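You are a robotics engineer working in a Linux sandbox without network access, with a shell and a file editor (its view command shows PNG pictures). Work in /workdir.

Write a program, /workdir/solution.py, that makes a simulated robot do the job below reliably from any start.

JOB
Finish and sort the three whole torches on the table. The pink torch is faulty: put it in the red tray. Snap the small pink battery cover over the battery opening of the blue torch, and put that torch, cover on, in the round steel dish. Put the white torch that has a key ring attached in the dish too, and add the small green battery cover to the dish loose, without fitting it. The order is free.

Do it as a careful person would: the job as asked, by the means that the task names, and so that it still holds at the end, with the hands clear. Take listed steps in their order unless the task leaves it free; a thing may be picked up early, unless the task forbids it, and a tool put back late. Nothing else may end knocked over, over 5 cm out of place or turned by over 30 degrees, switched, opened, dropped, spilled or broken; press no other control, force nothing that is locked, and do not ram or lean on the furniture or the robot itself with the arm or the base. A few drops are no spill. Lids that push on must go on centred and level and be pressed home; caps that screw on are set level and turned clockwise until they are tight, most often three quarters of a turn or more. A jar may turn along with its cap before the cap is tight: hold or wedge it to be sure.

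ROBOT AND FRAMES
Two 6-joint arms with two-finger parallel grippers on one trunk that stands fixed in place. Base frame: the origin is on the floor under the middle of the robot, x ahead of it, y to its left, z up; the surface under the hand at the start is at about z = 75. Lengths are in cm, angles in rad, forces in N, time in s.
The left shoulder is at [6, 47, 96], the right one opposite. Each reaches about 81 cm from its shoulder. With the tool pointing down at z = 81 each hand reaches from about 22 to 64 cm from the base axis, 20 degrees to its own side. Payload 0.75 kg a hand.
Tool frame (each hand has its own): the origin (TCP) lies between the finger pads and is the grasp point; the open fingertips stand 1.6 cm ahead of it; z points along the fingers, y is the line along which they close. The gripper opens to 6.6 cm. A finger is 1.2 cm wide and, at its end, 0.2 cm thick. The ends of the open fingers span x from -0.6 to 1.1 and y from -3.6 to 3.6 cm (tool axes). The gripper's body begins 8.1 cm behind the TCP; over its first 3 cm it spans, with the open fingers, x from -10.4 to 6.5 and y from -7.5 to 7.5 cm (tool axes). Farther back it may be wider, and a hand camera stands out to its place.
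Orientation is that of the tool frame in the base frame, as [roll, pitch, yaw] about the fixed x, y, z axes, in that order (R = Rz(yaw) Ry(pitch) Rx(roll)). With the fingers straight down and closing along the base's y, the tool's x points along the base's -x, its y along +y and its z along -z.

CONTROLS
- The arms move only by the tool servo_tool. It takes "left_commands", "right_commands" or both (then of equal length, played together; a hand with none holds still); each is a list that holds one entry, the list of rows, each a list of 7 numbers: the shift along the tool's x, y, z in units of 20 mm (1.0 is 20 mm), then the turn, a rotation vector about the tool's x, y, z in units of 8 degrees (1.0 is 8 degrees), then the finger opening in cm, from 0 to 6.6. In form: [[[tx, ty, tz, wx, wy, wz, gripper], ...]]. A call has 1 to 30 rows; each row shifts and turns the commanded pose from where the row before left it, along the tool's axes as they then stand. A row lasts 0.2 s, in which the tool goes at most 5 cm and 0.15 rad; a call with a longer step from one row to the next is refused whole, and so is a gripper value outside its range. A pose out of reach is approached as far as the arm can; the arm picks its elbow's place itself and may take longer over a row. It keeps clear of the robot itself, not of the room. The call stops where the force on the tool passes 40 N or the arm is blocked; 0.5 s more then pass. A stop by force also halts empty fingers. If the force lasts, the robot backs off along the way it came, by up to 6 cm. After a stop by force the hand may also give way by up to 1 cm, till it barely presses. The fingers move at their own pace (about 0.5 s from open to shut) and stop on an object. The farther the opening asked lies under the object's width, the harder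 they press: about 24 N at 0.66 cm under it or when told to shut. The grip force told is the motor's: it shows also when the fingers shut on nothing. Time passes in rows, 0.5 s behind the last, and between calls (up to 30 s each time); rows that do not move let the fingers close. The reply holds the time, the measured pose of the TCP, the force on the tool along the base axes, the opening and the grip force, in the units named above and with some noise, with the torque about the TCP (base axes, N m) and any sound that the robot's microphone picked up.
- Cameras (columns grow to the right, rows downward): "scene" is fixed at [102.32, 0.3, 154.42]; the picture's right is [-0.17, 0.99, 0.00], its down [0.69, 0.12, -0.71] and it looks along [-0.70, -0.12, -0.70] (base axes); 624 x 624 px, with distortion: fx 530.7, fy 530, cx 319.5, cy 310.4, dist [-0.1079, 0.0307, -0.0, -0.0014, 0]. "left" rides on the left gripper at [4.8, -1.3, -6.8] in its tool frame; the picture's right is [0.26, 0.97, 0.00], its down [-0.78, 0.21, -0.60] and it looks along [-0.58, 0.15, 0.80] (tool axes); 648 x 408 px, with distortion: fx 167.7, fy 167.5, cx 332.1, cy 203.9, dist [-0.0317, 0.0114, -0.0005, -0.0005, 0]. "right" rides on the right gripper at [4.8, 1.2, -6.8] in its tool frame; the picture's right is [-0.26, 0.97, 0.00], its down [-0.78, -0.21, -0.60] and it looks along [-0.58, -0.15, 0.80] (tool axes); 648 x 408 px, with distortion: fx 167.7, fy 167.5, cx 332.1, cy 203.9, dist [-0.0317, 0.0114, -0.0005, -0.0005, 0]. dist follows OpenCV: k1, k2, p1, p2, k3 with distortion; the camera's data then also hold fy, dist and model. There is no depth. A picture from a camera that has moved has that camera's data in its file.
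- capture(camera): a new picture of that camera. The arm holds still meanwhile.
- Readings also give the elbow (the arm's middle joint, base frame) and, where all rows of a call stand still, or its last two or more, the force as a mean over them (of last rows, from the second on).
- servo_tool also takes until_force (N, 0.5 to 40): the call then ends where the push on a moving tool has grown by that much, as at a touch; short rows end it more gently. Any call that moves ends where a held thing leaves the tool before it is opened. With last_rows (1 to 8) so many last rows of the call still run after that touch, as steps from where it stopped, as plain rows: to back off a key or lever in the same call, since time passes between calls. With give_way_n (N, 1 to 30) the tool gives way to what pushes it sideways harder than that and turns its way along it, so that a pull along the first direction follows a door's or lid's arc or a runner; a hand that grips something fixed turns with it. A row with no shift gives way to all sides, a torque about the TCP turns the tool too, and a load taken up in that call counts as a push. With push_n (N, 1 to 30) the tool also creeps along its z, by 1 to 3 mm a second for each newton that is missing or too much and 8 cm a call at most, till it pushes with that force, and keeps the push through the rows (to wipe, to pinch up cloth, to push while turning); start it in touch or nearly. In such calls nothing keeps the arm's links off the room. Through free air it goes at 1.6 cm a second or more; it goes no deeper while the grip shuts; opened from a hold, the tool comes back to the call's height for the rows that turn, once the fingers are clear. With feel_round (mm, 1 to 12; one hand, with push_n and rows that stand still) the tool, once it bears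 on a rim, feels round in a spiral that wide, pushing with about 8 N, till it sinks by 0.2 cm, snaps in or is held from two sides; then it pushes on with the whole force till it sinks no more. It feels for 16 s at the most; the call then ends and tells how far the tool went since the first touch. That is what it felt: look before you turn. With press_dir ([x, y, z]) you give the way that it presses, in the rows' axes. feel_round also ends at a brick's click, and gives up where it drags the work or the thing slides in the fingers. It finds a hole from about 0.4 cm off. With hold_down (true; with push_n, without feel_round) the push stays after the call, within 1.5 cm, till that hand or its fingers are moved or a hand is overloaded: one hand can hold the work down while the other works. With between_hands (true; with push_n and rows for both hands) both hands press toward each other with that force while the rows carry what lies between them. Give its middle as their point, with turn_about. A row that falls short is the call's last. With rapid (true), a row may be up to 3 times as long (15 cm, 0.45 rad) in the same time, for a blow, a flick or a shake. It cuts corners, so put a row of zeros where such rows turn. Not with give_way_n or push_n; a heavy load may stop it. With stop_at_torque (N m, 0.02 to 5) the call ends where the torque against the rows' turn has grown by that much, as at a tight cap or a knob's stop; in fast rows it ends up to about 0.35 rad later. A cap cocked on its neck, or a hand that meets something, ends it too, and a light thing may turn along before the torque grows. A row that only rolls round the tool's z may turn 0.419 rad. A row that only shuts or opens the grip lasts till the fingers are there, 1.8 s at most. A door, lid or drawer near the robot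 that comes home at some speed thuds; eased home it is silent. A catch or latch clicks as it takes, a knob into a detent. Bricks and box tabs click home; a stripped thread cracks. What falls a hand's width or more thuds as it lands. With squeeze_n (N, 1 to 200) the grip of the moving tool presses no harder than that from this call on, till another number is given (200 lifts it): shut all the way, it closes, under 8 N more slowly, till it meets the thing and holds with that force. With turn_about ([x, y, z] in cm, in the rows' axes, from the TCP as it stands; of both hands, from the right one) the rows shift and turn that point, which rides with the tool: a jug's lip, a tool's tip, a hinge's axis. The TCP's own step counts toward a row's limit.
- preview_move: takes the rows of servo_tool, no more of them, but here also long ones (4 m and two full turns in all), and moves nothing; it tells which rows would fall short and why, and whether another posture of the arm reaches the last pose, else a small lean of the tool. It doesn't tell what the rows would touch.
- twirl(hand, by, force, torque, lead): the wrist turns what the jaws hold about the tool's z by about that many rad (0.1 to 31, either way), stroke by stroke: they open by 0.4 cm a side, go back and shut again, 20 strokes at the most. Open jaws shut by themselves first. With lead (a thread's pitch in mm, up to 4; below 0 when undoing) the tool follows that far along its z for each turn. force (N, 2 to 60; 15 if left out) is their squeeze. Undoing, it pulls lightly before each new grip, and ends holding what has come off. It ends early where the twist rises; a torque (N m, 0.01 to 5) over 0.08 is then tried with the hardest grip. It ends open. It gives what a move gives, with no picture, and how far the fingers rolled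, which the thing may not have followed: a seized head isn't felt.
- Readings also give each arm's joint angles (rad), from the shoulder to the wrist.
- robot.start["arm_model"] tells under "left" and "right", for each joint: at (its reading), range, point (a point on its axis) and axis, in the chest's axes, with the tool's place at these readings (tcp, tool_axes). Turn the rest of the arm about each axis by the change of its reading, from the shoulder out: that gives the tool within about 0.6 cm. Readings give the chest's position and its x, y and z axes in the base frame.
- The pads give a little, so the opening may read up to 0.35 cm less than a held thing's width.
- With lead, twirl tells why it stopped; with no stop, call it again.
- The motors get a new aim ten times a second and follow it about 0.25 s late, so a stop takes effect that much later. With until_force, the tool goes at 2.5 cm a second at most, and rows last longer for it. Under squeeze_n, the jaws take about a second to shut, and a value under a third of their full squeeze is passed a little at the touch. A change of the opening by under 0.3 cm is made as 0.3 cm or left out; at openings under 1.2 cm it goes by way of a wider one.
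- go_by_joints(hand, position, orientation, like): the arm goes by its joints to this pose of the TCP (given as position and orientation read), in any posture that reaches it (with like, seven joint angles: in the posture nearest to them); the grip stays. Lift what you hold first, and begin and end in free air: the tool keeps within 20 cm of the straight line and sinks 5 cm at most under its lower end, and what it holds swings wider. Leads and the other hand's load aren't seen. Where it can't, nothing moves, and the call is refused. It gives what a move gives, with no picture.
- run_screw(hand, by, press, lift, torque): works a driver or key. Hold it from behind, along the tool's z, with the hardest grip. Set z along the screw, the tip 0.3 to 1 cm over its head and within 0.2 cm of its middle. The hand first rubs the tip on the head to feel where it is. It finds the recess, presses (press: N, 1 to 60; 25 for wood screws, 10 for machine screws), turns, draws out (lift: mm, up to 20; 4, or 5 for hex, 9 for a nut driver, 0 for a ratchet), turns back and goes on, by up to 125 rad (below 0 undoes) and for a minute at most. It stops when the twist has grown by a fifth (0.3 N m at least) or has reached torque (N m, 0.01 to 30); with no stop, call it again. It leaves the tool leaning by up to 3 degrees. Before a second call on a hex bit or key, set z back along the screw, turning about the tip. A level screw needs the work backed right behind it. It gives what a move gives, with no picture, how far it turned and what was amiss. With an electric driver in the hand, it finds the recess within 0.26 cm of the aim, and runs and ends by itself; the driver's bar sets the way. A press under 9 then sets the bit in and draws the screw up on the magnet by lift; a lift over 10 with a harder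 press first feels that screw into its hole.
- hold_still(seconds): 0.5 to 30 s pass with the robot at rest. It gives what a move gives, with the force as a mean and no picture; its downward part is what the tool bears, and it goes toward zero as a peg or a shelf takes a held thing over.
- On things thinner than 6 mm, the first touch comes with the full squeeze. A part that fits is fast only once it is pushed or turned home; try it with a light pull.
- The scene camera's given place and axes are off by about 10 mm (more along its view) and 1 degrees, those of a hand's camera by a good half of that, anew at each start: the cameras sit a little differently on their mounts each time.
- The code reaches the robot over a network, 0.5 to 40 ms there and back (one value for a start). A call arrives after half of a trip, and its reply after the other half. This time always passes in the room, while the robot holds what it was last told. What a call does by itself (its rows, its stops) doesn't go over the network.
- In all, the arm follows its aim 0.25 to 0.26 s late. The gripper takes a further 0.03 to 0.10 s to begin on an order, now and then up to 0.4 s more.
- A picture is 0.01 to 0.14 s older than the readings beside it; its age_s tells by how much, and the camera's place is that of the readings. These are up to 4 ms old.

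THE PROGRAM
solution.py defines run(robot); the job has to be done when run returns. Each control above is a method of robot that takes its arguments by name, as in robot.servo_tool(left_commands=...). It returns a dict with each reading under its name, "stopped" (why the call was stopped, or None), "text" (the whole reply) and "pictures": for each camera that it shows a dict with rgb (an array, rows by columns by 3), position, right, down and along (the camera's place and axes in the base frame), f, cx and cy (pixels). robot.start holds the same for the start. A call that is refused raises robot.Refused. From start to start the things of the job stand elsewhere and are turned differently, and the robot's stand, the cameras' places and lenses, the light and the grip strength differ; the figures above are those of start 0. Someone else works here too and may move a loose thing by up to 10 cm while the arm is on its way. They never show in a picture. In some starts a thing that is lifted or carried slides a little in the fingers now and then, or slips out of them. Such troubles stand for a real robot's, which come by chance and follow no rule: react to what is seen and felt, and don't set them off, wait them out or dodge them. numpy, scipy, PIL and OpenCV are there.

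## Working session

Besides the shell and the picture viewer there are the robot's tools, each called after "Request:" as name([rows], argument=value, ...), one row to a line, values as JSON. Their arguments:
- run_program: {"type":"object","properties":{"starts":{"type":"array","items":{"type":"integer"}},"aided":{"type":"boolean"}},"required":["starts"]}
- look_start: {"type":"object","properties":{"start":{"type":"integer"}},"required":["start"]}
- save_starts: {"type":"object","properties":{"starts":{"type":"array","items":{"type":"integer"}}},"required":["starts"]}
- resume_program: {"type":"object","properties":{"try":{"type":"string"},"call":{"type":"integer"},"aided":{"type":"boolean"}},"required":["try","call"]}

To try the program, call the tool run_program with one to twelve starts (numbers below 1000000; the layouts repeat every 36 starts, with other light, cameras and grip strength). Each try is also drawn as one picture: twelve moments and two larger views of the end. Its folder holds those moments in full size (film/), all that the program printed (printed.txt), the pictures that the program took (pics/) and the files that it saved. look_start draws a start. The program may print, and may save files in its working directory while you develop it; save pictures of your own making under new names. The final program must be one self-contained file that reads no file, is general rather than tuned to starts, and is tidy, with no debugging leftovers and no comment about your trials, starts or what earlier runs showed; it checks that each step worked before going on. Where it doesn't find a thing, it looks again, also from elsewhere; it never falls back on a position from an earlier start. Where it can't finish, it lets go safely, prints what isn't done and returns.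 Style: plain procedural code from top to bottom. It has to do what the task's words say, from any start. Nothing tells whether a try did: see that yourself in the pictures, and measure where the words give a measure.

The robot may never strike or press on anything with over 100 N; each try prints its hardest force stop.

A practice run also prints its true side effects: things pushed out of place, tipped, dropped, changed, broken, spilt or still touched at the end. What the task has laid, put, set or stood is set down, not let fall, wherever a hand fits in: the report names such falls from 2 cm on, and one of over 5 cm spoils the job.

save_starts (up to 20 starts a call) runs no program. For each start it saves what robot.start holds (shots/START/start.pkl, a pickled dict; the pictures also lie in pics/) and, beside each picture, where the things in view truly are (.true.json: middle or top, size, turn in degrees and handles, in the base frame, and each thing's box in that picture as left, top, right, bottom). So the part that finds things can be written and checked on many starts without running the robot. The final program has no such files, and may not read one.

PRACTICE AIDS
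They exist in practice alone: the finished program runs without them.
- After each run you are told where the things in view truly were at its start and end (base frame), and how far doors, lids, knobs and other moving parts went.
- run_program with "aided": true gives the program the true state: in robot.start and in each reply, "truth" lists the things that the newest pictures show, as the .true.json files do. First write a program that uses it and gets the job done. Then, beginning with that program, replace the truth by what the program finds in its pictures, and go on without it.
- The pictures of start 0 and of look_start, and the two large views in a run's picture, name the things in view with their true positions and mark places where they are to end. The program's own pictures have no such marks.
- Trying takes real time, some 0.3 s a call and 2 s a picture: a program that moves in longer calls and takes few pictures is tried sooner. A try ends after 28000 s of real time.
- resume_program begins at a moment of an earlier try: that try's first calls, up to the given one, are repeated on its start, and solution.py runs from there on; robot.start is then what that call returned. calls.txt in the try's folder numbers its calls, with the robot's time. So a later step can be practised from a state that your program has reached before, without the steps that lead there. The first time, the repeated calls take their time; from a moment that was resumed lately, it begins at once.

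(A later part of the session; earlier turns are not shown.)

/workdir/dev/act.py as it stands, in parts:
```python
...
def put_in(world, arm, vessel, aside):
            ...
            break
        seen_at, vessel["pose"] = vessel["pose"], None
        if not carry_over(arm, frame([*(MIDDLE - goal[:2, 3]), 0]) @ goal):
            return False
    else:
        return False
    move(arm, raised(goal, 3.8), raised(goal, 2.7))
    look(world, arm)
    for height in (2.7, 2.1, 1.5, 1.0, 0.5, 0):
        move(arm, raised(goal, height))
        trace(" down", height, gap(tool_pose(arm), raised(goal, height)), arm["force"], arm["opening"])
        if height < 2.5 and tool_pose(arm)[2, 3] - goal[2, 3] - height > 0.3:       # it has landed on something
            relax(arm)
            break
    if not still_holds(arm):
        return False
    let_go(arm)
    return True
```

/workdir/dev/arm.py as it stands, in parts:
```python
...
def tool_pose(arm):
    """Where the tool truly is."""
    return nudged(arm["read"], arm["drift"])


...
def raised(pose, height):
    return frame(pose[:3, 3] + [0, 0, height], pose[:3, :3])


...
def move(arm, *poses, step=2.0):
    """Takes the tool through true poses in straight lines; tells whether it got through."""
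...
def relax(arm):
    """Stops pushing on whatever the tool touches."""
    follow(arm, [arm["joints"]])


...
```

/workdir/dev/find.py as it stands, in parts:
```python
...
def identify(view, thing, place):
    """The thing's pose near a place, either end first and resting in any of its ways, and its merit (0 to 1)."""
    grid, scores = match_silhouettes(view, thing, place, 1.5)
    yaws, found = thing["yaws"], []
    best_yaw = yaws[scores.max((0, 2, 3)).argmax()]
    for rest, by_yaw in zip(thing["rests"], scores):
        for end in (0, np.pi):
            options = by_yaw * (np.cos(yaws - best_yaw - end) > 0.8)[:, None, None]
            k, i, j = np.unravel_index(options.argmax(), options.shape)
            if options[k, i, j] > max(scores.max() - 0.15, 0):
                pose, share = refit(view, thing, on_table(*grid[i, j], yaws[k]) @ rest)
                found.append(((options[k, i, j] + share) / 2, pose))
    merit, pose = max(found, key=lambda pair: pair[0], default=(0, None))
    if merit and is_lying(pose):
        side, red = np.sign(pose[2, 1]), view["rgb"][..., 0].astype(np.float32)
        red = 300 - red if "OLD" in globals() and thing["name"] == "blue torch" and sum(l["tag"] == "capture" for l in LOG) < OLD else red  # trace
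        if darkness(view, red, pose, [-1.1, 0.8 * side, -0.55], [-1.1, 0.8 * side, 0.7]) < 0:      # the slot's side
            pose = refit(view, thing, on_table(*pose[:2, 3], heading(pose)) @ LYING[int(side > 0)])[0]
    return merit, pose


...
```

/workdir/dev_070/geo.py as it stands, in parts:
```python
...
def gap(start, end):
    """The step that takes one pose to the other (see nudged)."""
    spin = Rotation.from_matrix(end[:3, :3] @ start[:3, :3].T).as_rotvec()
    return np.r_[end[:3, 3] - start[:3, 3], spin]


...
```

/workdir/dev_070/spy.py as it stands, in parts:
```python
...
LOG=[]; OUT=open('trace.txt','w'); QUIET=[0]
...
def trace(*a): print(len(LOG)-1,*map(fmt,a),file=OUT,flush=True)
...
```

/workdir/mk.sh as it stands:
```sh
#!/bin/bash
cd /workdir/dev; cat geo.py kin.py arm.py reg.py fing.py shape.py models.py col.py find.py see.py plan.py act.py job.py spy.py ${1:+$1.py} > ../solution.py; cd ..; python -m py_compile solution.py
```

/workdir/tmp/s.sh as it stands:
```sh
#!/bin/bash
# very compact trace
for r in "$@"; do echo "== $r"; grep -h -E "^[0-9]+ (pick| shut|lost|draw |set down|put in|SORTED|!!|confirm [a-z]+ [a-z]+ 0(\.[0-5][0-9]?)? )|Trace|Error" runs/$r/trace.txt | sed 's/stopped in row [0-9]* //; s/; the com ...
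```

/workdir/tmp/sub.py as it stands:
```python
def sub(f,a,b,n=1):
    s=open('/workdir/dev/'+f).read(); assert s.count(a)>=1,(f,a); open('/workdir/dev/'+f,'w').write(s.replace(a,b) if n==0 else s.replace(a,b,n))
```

Request:
run_program(starts=[13,20])

```text
start 13: the program ran to its end; ended at 597 s after 281 calls; force stops 0; side effects: battery cover was let fall 3 cm into its place; picture: runs/073_start13/film.png
truly, at the start (base frame, cm): torch middle [41.8, -3.3, 76.5], turned -134.0 degrees; red reject tray middle [38.6, 27.9, 76.7], turned -165.0 degrees; covered torch middle [32.7, -16.1, 76.5], turned -13.0 degrees; steel parts dish middle [49.4, -14.9, 76.7], turned -90.0 degrees; battery cover middle [24.2, -30.7, 75.2], turned -31.0 degrees; torch middle [65.0, -32.9, 76.2], turned -69.0 degrees; battery cover middle [35.0, 0.0, 75.2], turned 90.0 degrees; mating upper half middle [57.0, 3.8, 75.7], turned 41.0 degrees; lower shell middle [58.5, -0.1, 75.7], turned 71.0 degrees; light module middle [58.4, -6.1, 75.7], turned -131.0 degrees; light module middle [58.1, -11.9, 75.5], turned -96.0 degrees; mating upper half middle [63.0, -0.6, 75.7], turned -166.0 degrees; light module middle [61.6, -7.7, 75.7], turned -106.0 degrees; mating upper half middle [64.9, 3.5, 75.5], turned 161.0 degrees; mating upper half middle [64.1, -3.6, 75.9], turned 112.0 degrees; light module middle [62.3, -10.5, 75.7], turned 59.0 degrees
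truly, at the end (base frame, cm): torch middle [37.9, 25.6, 76.6], turned -18.0 degrees; red reject tray middle [38.6, 27.9, 76.7], turned -165.0 degrees; covered torch middle [51.1, -16.4, 76.6], turned 53.0 degrees; steel parts dish middle [49.4, -14.9, 76.7], turned -90.0 degrees; battery cover middle [49.1, -15.1, 75.6], turned 28.0 degrees; torch middle [49.0, -12.2, 76.7], turned -168.0 degrees; press lever middle [53.9, 41.2, 100.2], turned to -0.0 degrees (shut 0.0, open 100.0); press ram middle [59.0, 37.0, 91.0], slid to -0.0 (shut 0.0, open 5.2); screw jar middle [46.0, 56.0, 78.0], turned 90.0 degrees; battery cover middle [51.9, -18.2, 77.2], turned 53.0 degrees; torch button middle [48.1, -11.3, 76.8], slid to -0.0 (shut 0.0, open 0.1); hair tie middle [66.7, -46.2, 81.1], turned 90.0 degrees; index card middle [51.0, -67.0, 75.1], turned 90.0 degrees; tuck box lid middle [67.0, -47.0, 80.4], turned to -0.0 degrees (shut 0.0, open 150.0); microfibre cloth middle [29.8, -76.3, 75.3], its own corners [[40.7, -86.5, 75.3], [40.2, -66.0, 75.3], [19.6, -66.5, 75.3], [20.1, -86.9, 75.4]], 100% lying open
truly, parts that move: press lever turns from 0 (shut) to 100 (open) degrees: -0 at the start, -0 to -0 on the way, -0 at the end; press ram slides from 0 (shut) to 52 (open) mm: -0 at the start, -0 to -0 on the way, -0 at the end; screwdriver direction slider slides from 0 (shut) to 7 (open) mm: 0 at the start, 0 to 0 on the way, 0 at the end; screwdriver run key slides from 0 (shut) to 2 (open) mm: -0 at the start, -0 to -0 on the way, -0 at the end; tuck box lid turns from 0 (shut) to 150 (open) degrees: -0 at the start, -0 to -0 on the way, -0 at the end; module switch slides from 0 (shut) to 0 (open) mm: -0 at the start, -0 to -0 on the way, -0 at the end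; torch button slides from 0 (shut) to 1 (open) mm: -0 at the start, -0 to -0 on the way, -0 at the end

start 20: the program ran to its end; ended at 571 s after 296 calls; force stops 0; side effects: none; picture: runs/073_start20/film.png
truly, at the start (base frame, cm): torch middle [46.9, 8.9, 76.5], turned -85.0 degrees; red reject tray middle [36.9, 22.7, 76.7], turned 153.0 degrees; covered torch middle [27.8, 9.3, 76.5], turned -117.0 degrees; steel parts dish middle [45.6, -6.9, 76.7], turned -40.0 degrees; battery cover middle [22.8, -12.5, 75.2], turned -124.0 degrees; torch middle [64.9, -22.9, 76.2], turned -69.0 degrees; battery cover middle [35.0, 10.0, 75.2], turned 90.0 degrees; light module middle [58.1, -2.0, 75.5], turned -96.0 degrees; light module middle [62.0, -5.9, 75.5], turned -80.0 degrees; light module middle [58.4, 3.9, 75.7], turned -131.0 degrees; light module middle [62.3, -0.5, 75.7], turned 59.0 degrees; mating upper half middle [57.0, 13.8, 75.7], turned 41.0 degrees; light module middle [61.6, 2.3, 75.7], turned -106.0 degrees; lower shell middle [58.5, 9.9, 75.7], turned 71.0 degrees; light module middle [67.7, -10.7, 75.7], turned -17.0 degrees
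truly, at the end (base frame, cm): torch middle [35.8, 20.9, 76.6], turned -33.0 degrees; red reject tray middle [36.9, 22.7, 76.7], turned 153.0 degrees; covered torch middle [47.4, -8.2, 76.9], turned 51.0 degrees; steel parts dish middle [45.6, -6.9, 76.7], turned -41.0 degrees; battery cover middle [44.5, -4.4, 75.6], turned 132.0 degrees; torch middle [45.5, -6.6, 76.6], turned 50.0 degrees; press lever middle [53.9, 51.2, 100.2], turned to -0.0 degrees (shut 0.0, open 100.0); press ram middle [59.0, 47.0, 91.0], slid to -0.0 (shut 0.0, open 5.2); microfibre cloth middle [29.8, -66.3, 75.3], its own corners [[40.6, -76.5, 75.3], [40.1, -56.1, 75.3], [19.5, -56.5, 75.3], [20.0, -76.9, 75.4]], 100% lying open; index card middle [51.0, -57.0, 75.1], turned 90.0 degrees; battery cover middle [46.9, -8.6, 78.8], turned 57.0 degrees; hair tie middle [66.7, -36.2, 81.1], turned 90.0 degrees; mating upper half middle [57.0, 13.8, 75.7], turned 41.0 degrees; tuck box lid middle [67.0, -37.0, 80.4], turned to -0.0 degrees (shut 0.0, open 150.0)
truly, parts that move: press lever turns from 0 (shut) to 100 (open) degrees: -0 at the start, -0 to -0 on the way, -0 at the end; press ram slides from 0 (shut) to 52 (open) mm: -0 at the start, -0 to -0 on the way, -0 at the end; tuck box lid turns from 0 (shut) to 150 (open) degrees: -0 at the start, -0 to -0 on the way, -0 at the end; screwdriver direction slider slides from 0 (shut) to 7 (open) mm: 0 at the start, 0 to 0 on the way, 0 at the end; torch button slides from 0 (shut) to 1 (open) mm: -0 at the start, -0 to -0 on the way, -0 at the end; module switch slides from 0 (shut) to 0 (open) mm: -0 at the start, -0 to -0 on the way, -0 at the end
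```

```bash
cd /workdir; W=420 tmp/s.sh 073_start13 073_start20; grep -E " down|put in|draw" runs/073_start13/trace.txt | cut -c1-140
```

```text
== 073_start13
30 left pink-torch (180,15,15,2.2750000000000004) shut 2.42 PUT => True True
61 right green-cover (180,-12,0,-0.2) shut 1.2 PUT => True True
88 right white-torch (0,15,15,2.475) shut 2.44 PUT => True True
117 left pink-cover (0,-12,0,-0.2)
128 right blue-torch (0,0,0,2.4) shut 2.44 SET
154 right blue-torch (0,24,0,-1.1) shut 2.99 SET
179 right blue-torch (0,40,0,-1.1) shut 2.16
205 left pink-cover (180,-24,0,-0.2) shut 1.17 [261 !! heard: snap] PUT => True True

== 073_start20
30 left pink-torch (180,15,0,2.2750000000000004) shut 2.46 PUT => True True
58 right green-cover (0,24,0,-0.2) shut 1.06 PUT [68 !! (right hand): the held thing left the tool] [68 lost green cover 0.0] => False False
 [73 draw right 1.4 5.2 <[ 23.02 -12.8 76.98] [180. 0. 180.]> [1. 0. 0.]]
91 right green-cover (0,0,0,-0.2) shut 1.17 PUT => True True
119 right white-torch (0,0,21,2.4) shut 2.46 PUT => True True
147 left pink-cover (0,0,0,-0.2)
158 left blue-torch (0,24,0,-1.1) shut 2.16 SET
186 right blue-torch (0,40,0,-1.1) shut 2.14
209 left pink-cover (180,-24,0,-0.2) shut 1.2 [277 !! heard: snap] PUT => True True

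38 put in pink torch <[41.28 27.36 78.01] [164.  14. 146.]>
45  down 2.7 [ 0.13  0.04  0.06  0.4  -0.2  -0.5 ] [-4.9  4.1 -4.4] 2.42
46  down 2.1 [-0.11  0.02 -0.12  0.1   0.2  -0.  ] [ 3.2 -3.2 -1.2] 2.42
47  down 1.5 [-0.03 -0.03  0.04 -0.3  -0.1   0.2 ] [ 0.9 -1.8 -2. ] 2.42
48  down 1.0 [-0.06  0.05 -0.07  0.    0.1   0.1 ] [-0.4  0.  -1.3] 2.42
49  down 0.5 [-0.03  0.    0.1   0.1   0.   -0.  ] [-1.4  2.5 -3. ] 2.42
50  down 0 [-0.08  0.    0.04 -0.    0.1  -0.  ] [-1.8  2.7 -2.1] 2.42
72 put in green cover <[ 49.76 -15.    77.64] [-180.    0. -150.]>
78  down 2.7 [ 0.1   0.19  0.34  0.3  -0.3   0.1 ] [-4.4 -3.5 -2.8] 1.17
79  down 2.1 [-0.07 -0.07 -0.31 -0.    0.2  -0.1 ] [-16.  -11.   -0.8] 1.17
98 put in white torch <[ 46.82 -13.45  78.27] [171.   6. 163.]>
104  down 2.7 [-0.02  0.02 -0.2  -0.2   0.3   0.1 ] [-6.8 -6.  -1.6] 2.44
105  down 2.1 [-0.03 -0.09 -0.04 -0.1  -0.1  -0.3 ] [-1.3  0.  -2.3] 2.44
106  down 1.5 [-0.14 -0.08 -0.15 -0.1   0.3   0.1 ] [ 2.8  2.1 -1.2] 2.44
107  down 1.0 [-0.    0.03  0.07  0.1   0.1   0.3 ] [ 0.3 -0.8 -2.7] 2.44
108  down 0.5 [ 0.04 -0.03 -0.05  0.1  -0.2  -0.2 ] [-9.3 -7.5 -2.2] 2.44
109  down 0 [-0.11 -0.1  -0.1  -0.2   0.2  -0.1 ] [-0.4 -0.2 -1.8] 2.44
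136 set down blue torch <[28.   0.  76.5] [  0.   7. 120.]>
161 set down blue torch <[34.    6.   78.15] [165.  90.   0.]>
265 put in blue torch <[ 50.95 -18.05  79.46] [174. -19.  76.]>
271  down 2.7 [ 0.    0.02  0.1   0.1  -0.1   0.1 ] [ 3.   1.9 -1.4] 2.16
272  down 2.1 [-0.02 -0.05 -0.28 -0.3   0.2   0.2 ] [-3.6 -1.  -2. ] 2.16
273  down 1.5 [-0.04 -0.06 -0.23 -0.2   0.2   0.  ] [ 1.4  0.3 -0.8] 2.16
274  down 1.0 [ 0.11  0.09  0.07  0.2  -0.2   0.1 ] [ 5.1  1.1 -2.1] 2.16
275  down 0.5 [ 0.05 -0.05 -0.07 -0.   -0.   -0.4 ] [-0.6  0.1 -0.6] 2.16
276  down 0 [ 0.03  0.04  0.04 -0.   -0.1   0.3 ] [-1.1 -0.3 -1.6] 2.16
```

```bash
cd /workdir/tmp; cat > l1.py <<'E'
import glob,re,numpy as np
free=[]
for f in sorted(glob.glob('/workdir/runs/0[5-7]*/trace.txt')):
    d=f.split('/')[-2]
    if d[:3] in('056','057','058','059','060','061','062','063','066','068','069'): continue
    name=None; prev=None
    for l in open(f):
        if 'put in' in l: name=l.split()[3]; prev=None
        if ' down ' in l and 'set down' not in l:
            x=list(map(float,re.findall(r'-?[\d.]+',l))); h,lag,fz=x[1],-x[4],x[10]
            if lag>0.25 and h<2.5: print(d[:3],d[9:],name[0],h,lag,fz,prev,end=' | ')
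            elif h<2.5 and h>0.2 and name!='blue': free.append(fz)
            prev=fz
print(); print(np.percentile(free,[0,5,50,95,99,100]))
E
python l1.py | fold -w 220
```

```text
051 12 b 0.0 0.3 0.3 -2.0 | 052 10 g 0.0 0.5 0.3 -2.1 | 052 8 w 2.1 0.48 2.1 -1.5 | 053 10 p 1.0 0.34 0.9 -3.5 | 053 10 w 0.0 0.27 -1.9 -2.4 | 053 9 g 2.1 0.26 -0.8 -1.3 | 055 13 w 2.1 0.36 0.8 -1.1 | 055 20 w 0.5 0.33 -
0.8 -2.6 | 067 63 b 0.5 0.34 1.3 -2.9 | 067 66 g 0.5 0.26 -0.5 -1.5 | 070 13 g 0.5 0.29 1.4 0.4 | 070 19 g 0.0 0.44 0.3 0.4 | 070 19 w 1.5 0.37 -1.8 -3.3 | 070 20 g 1.0 0.59 1.2 0.1 | 070 21 w 2.1 0.63 -0.8 -3.1 | 070 9 
g 2.1 0.3 -1.9 -0.9 | 070 9 w 1.0 0.4 -0.6 -2.9 | 071 13 w 2.1 0.41 -2.2 -3.6 | 071 19 b 1.5 0.26 -0.5 -1.1 | 073 13 g 2.1 0.31 -0.8 -2.8 | 073 13 b 2.1 0.28 -2.0 -1.4 | 073 20 b 1.0 0.28 -0.1 -0.8 | 
[-5.2  -3.59 -1.4   0.5   1.3   1.8 ]
```

```bash
cd /workdir/tmp; cat > ed.py <<'E'
from sub import sub
sub('find.py','''        red = 300 - red if "OLD" in globals() and thing["name"] == "blue torch" and sum(l["tag"] == "capture" for l in LOG) < OLD else red  # trace
''','')
sub('act.py','''    for height in (2.7, 2.1, 1.5, 1.0, 0.5, 0):
        move(arm, raised(goal, height))
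        trace(" down", height, gap(tool_pose(arm), raised(goal, height)), arm["force"], arm["opening"])
        if height < 2.5 and tool_pose(arm)[2, 3] - goal[2, 3] - height > 0.3:       # it has landed on something
            relax(arm)
            break
''','''    lag = 0
    for height in (2.7, 2.1, 1.5, 1.0, 0.5, 0):
        move(arm, raised(goal, height))
        trace(" down", height, gap(tool_pose(arm), raised(goal, height)), arm["force"], arm["opening"])
        last_lag, lag = lag, tool_pose(arm)[2, 3] - goal[2, 3] - height
        if 0.2 < last_lag < lag - 0.25:             # the load has landed on something
            break
    if lag > 0.3:
        relax(arm)
''')
E
python ed.py; cd ..; cat > dev/old.py <<'E'
_dark=darkness; SEEN=[]
def darkness(view,image,pose,here,there):
    d=_dark(view,image,pose,here,there)
    if here[2]>1: SEEN.append(1); return d
    return -d if not SEEN else d
SKIP=("pink torch","green cover","white torch")
E
./mk.sh old; for i in 13 19 61 22 8; do grep -h -c "confirm blue.* 9[0-9]\. .*" runs/0[67]*_start$i/trace.txt; done | tr '\n' ' '
```

```text
0 1 0 2 0 1 2 2 grep: runs/0[67]*_start22/trace.txt: No such file or directory
```

Request:
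run_program(starts=[13,61], aided=true)

```text
start 13: the program ran to its end; ended at 389 s after 206 calls; force stops 0; side effects: none; picture: runs/074_start13/film.png
truly, at the start (base frame, cm): torch middle [41.8, -3.3, 76.5], turned -134.0 degrees; red reject tray middle [38.6, 27.9, 76.7], turned -165.0 degrees; covered torch middle [32.7, -16.1, 76.5], turned -13.0 degrees; steel parts dish middle [49.4, -14.9, 76.7], turned -90.0 degrees; battery cover middle [24.2, -30.7, 75.2], turned -31.0 degrees; torch middle [65.0, -32.9, 76.2], turned -69.0 degrees; battery cover middle [35.0, 0.0, 75.2], turned 90.0 degrees; mating upper half middle [57.0, 3.8, 75.7], turned 41.0 degrees; lower shell middle [58.5, -0.1, 75.7], turned 71.0 degrees; light module middle [58.4, -6.1, 75.7], turned -131.0 degrees; light module middle [58.1, -11.9, 75.5], turned -96.0 degrees; mating upper half middle [63.0, -0.6, 75.7], turned -166.0 degrees; light module middle [61.6, -7.7, 75.7], turned -106.0 degrees; mating upper half middle [64.9, 3.5, 75.5], turned 161.0 degrees; mating upper half middle [64.1, -3.6, 75.9], turned 112.0 degrees; light module middle [62.3, -10.5, 75.7], turned 59.0 degrees
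truly, at the end (base frame, cm): torch middle [41.8, -3.3, 76.5], turned -134.0 degrees; red reject tray middle [38.6, 27.9, 76.7], turned -165.0 degrees; covered torch middle [48.2, -13.9, 76.6], turned 42.0 degrees; steel parts dish middle [49.4, -14.9, 76.7], turned -90.0 degrees; battery cover middle [24.2, -30.7, 75.2], turned -31.0 degrees; torch middle [65.0, -32.9, 76.2], turned -69.0 degrees; press lever middle [53.9, 41.2, 100.2], turned to -0.0 degrees (shut 0.0, open 100.0); press ram middle [59.0, 37.0, 91.0], slid to -0.0 (shut 0.0, open 5.2); screw jar middle [46.0, 56.0, 78.0], turned 90.0 degrees; battery cover middle [46.3, -13.2, 76.1], turned 42.0 degrees; hair tie middle [66.7, -46.2, 81.1], turned 90.0 degrees; index card middle [51.0, -67.0, 75.1], turned 90.0 degrees; microfibre cloth middle [29.8, -76.3, 75.3], its own corners [[40.7, -86.5, 75.3], [40.2, -66.0, 75.3], [19.6, -66.5, 75.3], [20.1, -86.9, 75.4]], 100% lying open; tuck box lid middle [67.0, -47.0, 80.4], turned to -0.0 degrees (shut 0.0, open 150.0)
truly, parts that move: press lever turns from 0 (shut) to 100 (open) degrees: -0 at the start, -0 to -0 on the way, -0 at the end; press ram slides from 0 (shut) to 52 (open) mm: -0 at the start, -0 to -0 on the way, -0 at the end; screwdriver direction slider slides from 0 (shut) to 7 (open) mm: 0 at the start, 0 to 0 on the way, 0 at the end; screwdriver run key slides from 0 (shut) to 2 (open) mm: -0 at the start, -0 to -0 on the way, -0 at the end; tuck box lid turns from 0 (shut) to 150 (open) degrees: -0 at the start, -0 to -0 on the way, -0 at the end; torch button slides from 0 (shut) to 1 (open) mm: -0 at the start, -0 to -0 on the way, -0 at the end

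start 61: the program ran to its end; ended at 435 s after 216 calls; force stops 0; side effects: none; picture: runs/074_start61/film.png
truly, at the start (base frame, cm): torch middle [44.9, 0.6, 76.5], turned -107.0 degrees; red reject tray middle [35.4, 28.5, 76.7], turned -124.0 degrees; covered torch middle [34.9, -8.0, 76.5], turned -167.0 degrees; steel parts dish middle [45.7, -24.4, 76.7], turned 53.0 degrees; battery cover middle [33.4, -24.4, 75.2], turned 2.0 degrees; torch middle [59.9, -27.9, 76.2], turned -69.0 degrees; battery cover middle [30.0, 5.0, 75.2], turned 90.0 degrees; mating upper half middle [52.0, 8.8, 75.7], turned 41.0 degrees; lower shell middle [53.5, 4.9, 75.7], turned 71.0 degrees; light module middle [53.4, -1.1, 75.7], turned -131.0 degrees; light module middle [53.1, -7.0, 75.5], turned -96.0 degrees; mating upper half middle [58.0, 4.3, 75.7], turned -166.0 degrees; light module middle [56.6, -2.7, 75.7], turned -106.0 degrees; mating upper half middle [59.1, 1.3, 75.9], turned 112.0 degrees; mating upper half middle [59.9, 8.5, 75.5], turned 161.0 degrees; light module middle [57.3, -5.5, 75.7], turned 59.0 degrees
truly, at the end (base frame, cm): torch middle [44.9, 0.6, 76.5], turned -107.0 degrees; red reject tray middle [35.4, 28.5, 76.7], turned -124.0 degrees; covered torch middle [49.2, -25.5, 76.6], turned 12.0 degrees; steel parts dish middle [49.0, -27.1, 76.7], turned 47.0 degrees; battery cover middle [33.4, -24.4, 75.2], turned 2.0 degrees; torch middle [59.9, -27.9, 76.2], turned -69.0 degrees; press lever middle [48.9, 46.2, 100.2], turned to -0.0 degrees (shut 0.0, open 100.0); press ram middle [54.0, 42.0, 91.0], slid to -0.0 (shut 0.0, open 5.2); battery cover middle [47.9, -24.0, 76.1], turned 12.0 degrees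; hair tie middle [61.7, -41.2, 81.1], turned 90.0 degrees; index card middle [46.0, -62.0, 75.1], turned 90.0 degrees; tuck box lid middle [62.0, -42.0, 80.4], turned to -0.0 degrees (shut 0.0, open 150.0); microfibre cloth middle [24.8, -71.3, 75.3], its own corners [[35.6, -81.5, 75.3], [35.1, -61.1, 75.3], [14.5, -61.5, 75.3], [15.0, -81.9, 75.4]], 100% lying open; tuck box middle [61.7, -42.0, 77.7], turned 90.0 degrees; mating upper half middle [52.0, 8.8, 75.7], turned 41.0 degrees
truly, parts that move: press lever turns from 0 (shut) to 100 (open) degrees: -0 at the start, -0 to -0 on the way, -0 at the end; press ram slides from 0 (shut) to 52 (open) mm: -0 at the start, -0 to -0 on the way, -0 at the end; tuck box lid turns from 0 (shut) to 150 (open) degrees: -0 at the start, -0 to -0 on the way, -0 at the end; screwdriver run key slides from 0 (shut) to 2 (open) mm: -0 at the start, -0 to -0 on the way, -0 at the end; screwdriver direction slider slides from 0 (shut) to 7 (open) mm: 0 at the start, 0 to 0 on the way, 0 at the end; module switch slides from 0 (shut) to 0 (open) mm: -0 at the start, -0 to -0 on the way, -0 at the end; torch button slides from 0 (shut) to 1 (open) mm: -0 at the start, -0 to -0 on the way, -0 at the end
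```

```bash
cd /workdir; for r in 074_start13 074_start61; do grep -E "window|set down|pick|reach|confirm blue" runs/$r/trace.txt | cut -c1-120; done
```

```text
27 reach pink cover 0.4 0.4
30 pick left pink cover (0, -12, 0, -0.2) 1.27
37 reach pink cover 0.8 0.4
37 reach blue torch 100.0 0.3
41 confirm blue torch 0.88 [193] <[ 32.95 -15.87  76.52] [  0.   7. -14.]>
41 pick right blue torch (0, 0, 0, 2.4) 2.6
51 set down blue torch <[28.  -4.  76.5] [  0.   7. 135.]>
68 reach blue torch 0.8 0.4
71 confirm blue torch 0.83 [243] <[28.09 -3.98 76.52] [ -0.   7. 134.]>
71 pick right blue torch (0, 24, 0, -1.1) 2.36
81 set down blue torch <[30.   -6.   78.15] [60. 90.  0.]>
95 confirm blue torch 0.98 [210] <[30.   -5.78 78.23] [ -89.   90. -149.]>
95 pick right blue torch (0, 40, 0, -1.1) 2.36
106  window 0.5967748
120 pick left pink cover (180, -24, 0, -0.2) 1.27
27 reach pink cover 0.2 0.2
30 pick left pink cover (0, 0, 0, -0.2) 1.27
36 reach pink cover 0.8 0.2
36 reach blue torch 3.3 0.4
41 confirm blue torch 0.89 [285] <[35.06 -7.8  76.51] [   0.    7. -168.]>
41 reach blue torch 100.0 0.4
43 confirm blue torch 0.84 [318] <[35.09 -7.79 76.49] [   0.    8. -168.]>
43 pick right blue torch (0, 0, 0, 2.4) 2.6
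51 set down blue torch <[28.  -4.  76.5] [  0.   7. 135.]>
65 reach blue torch 0.8 0.3
68 confirm blue torch 0.87 [222] <[29.14 -2.84 76.21] [-97.   0. 154.]>
68 pick right blue torch (0, 24, 0, -1.1) 3.27
78 set down blue torch <[38.    0.   78.15] [75. 90.  0.]>
91 confirm blue torch 0.68 [178] <[37.87  0.17 78.21] [-180.   89.  110.]>
91 pick right blue torch (0, 40, 0, -1.1) 2.36
100  window -0.55872905
100 set down blue torch <[ 34.   -12.    78.15] [-150.   90.    0.]>
114 confirm blue torch 0.87 [190] <[ 34.1  -11.92  78.23] [  90.   89. -115.]>
114 pick right blue torch (0, 40, 0, -1.1) 2.36
123  window 0.6031298
136 pick left pink cover (180, -24, 0, -0.2) 1.27
```

```bash
cd /workdir; ./mk.sh; rm -rf dev_075; cp -r dev dev_075
```

```text
(no output)
```

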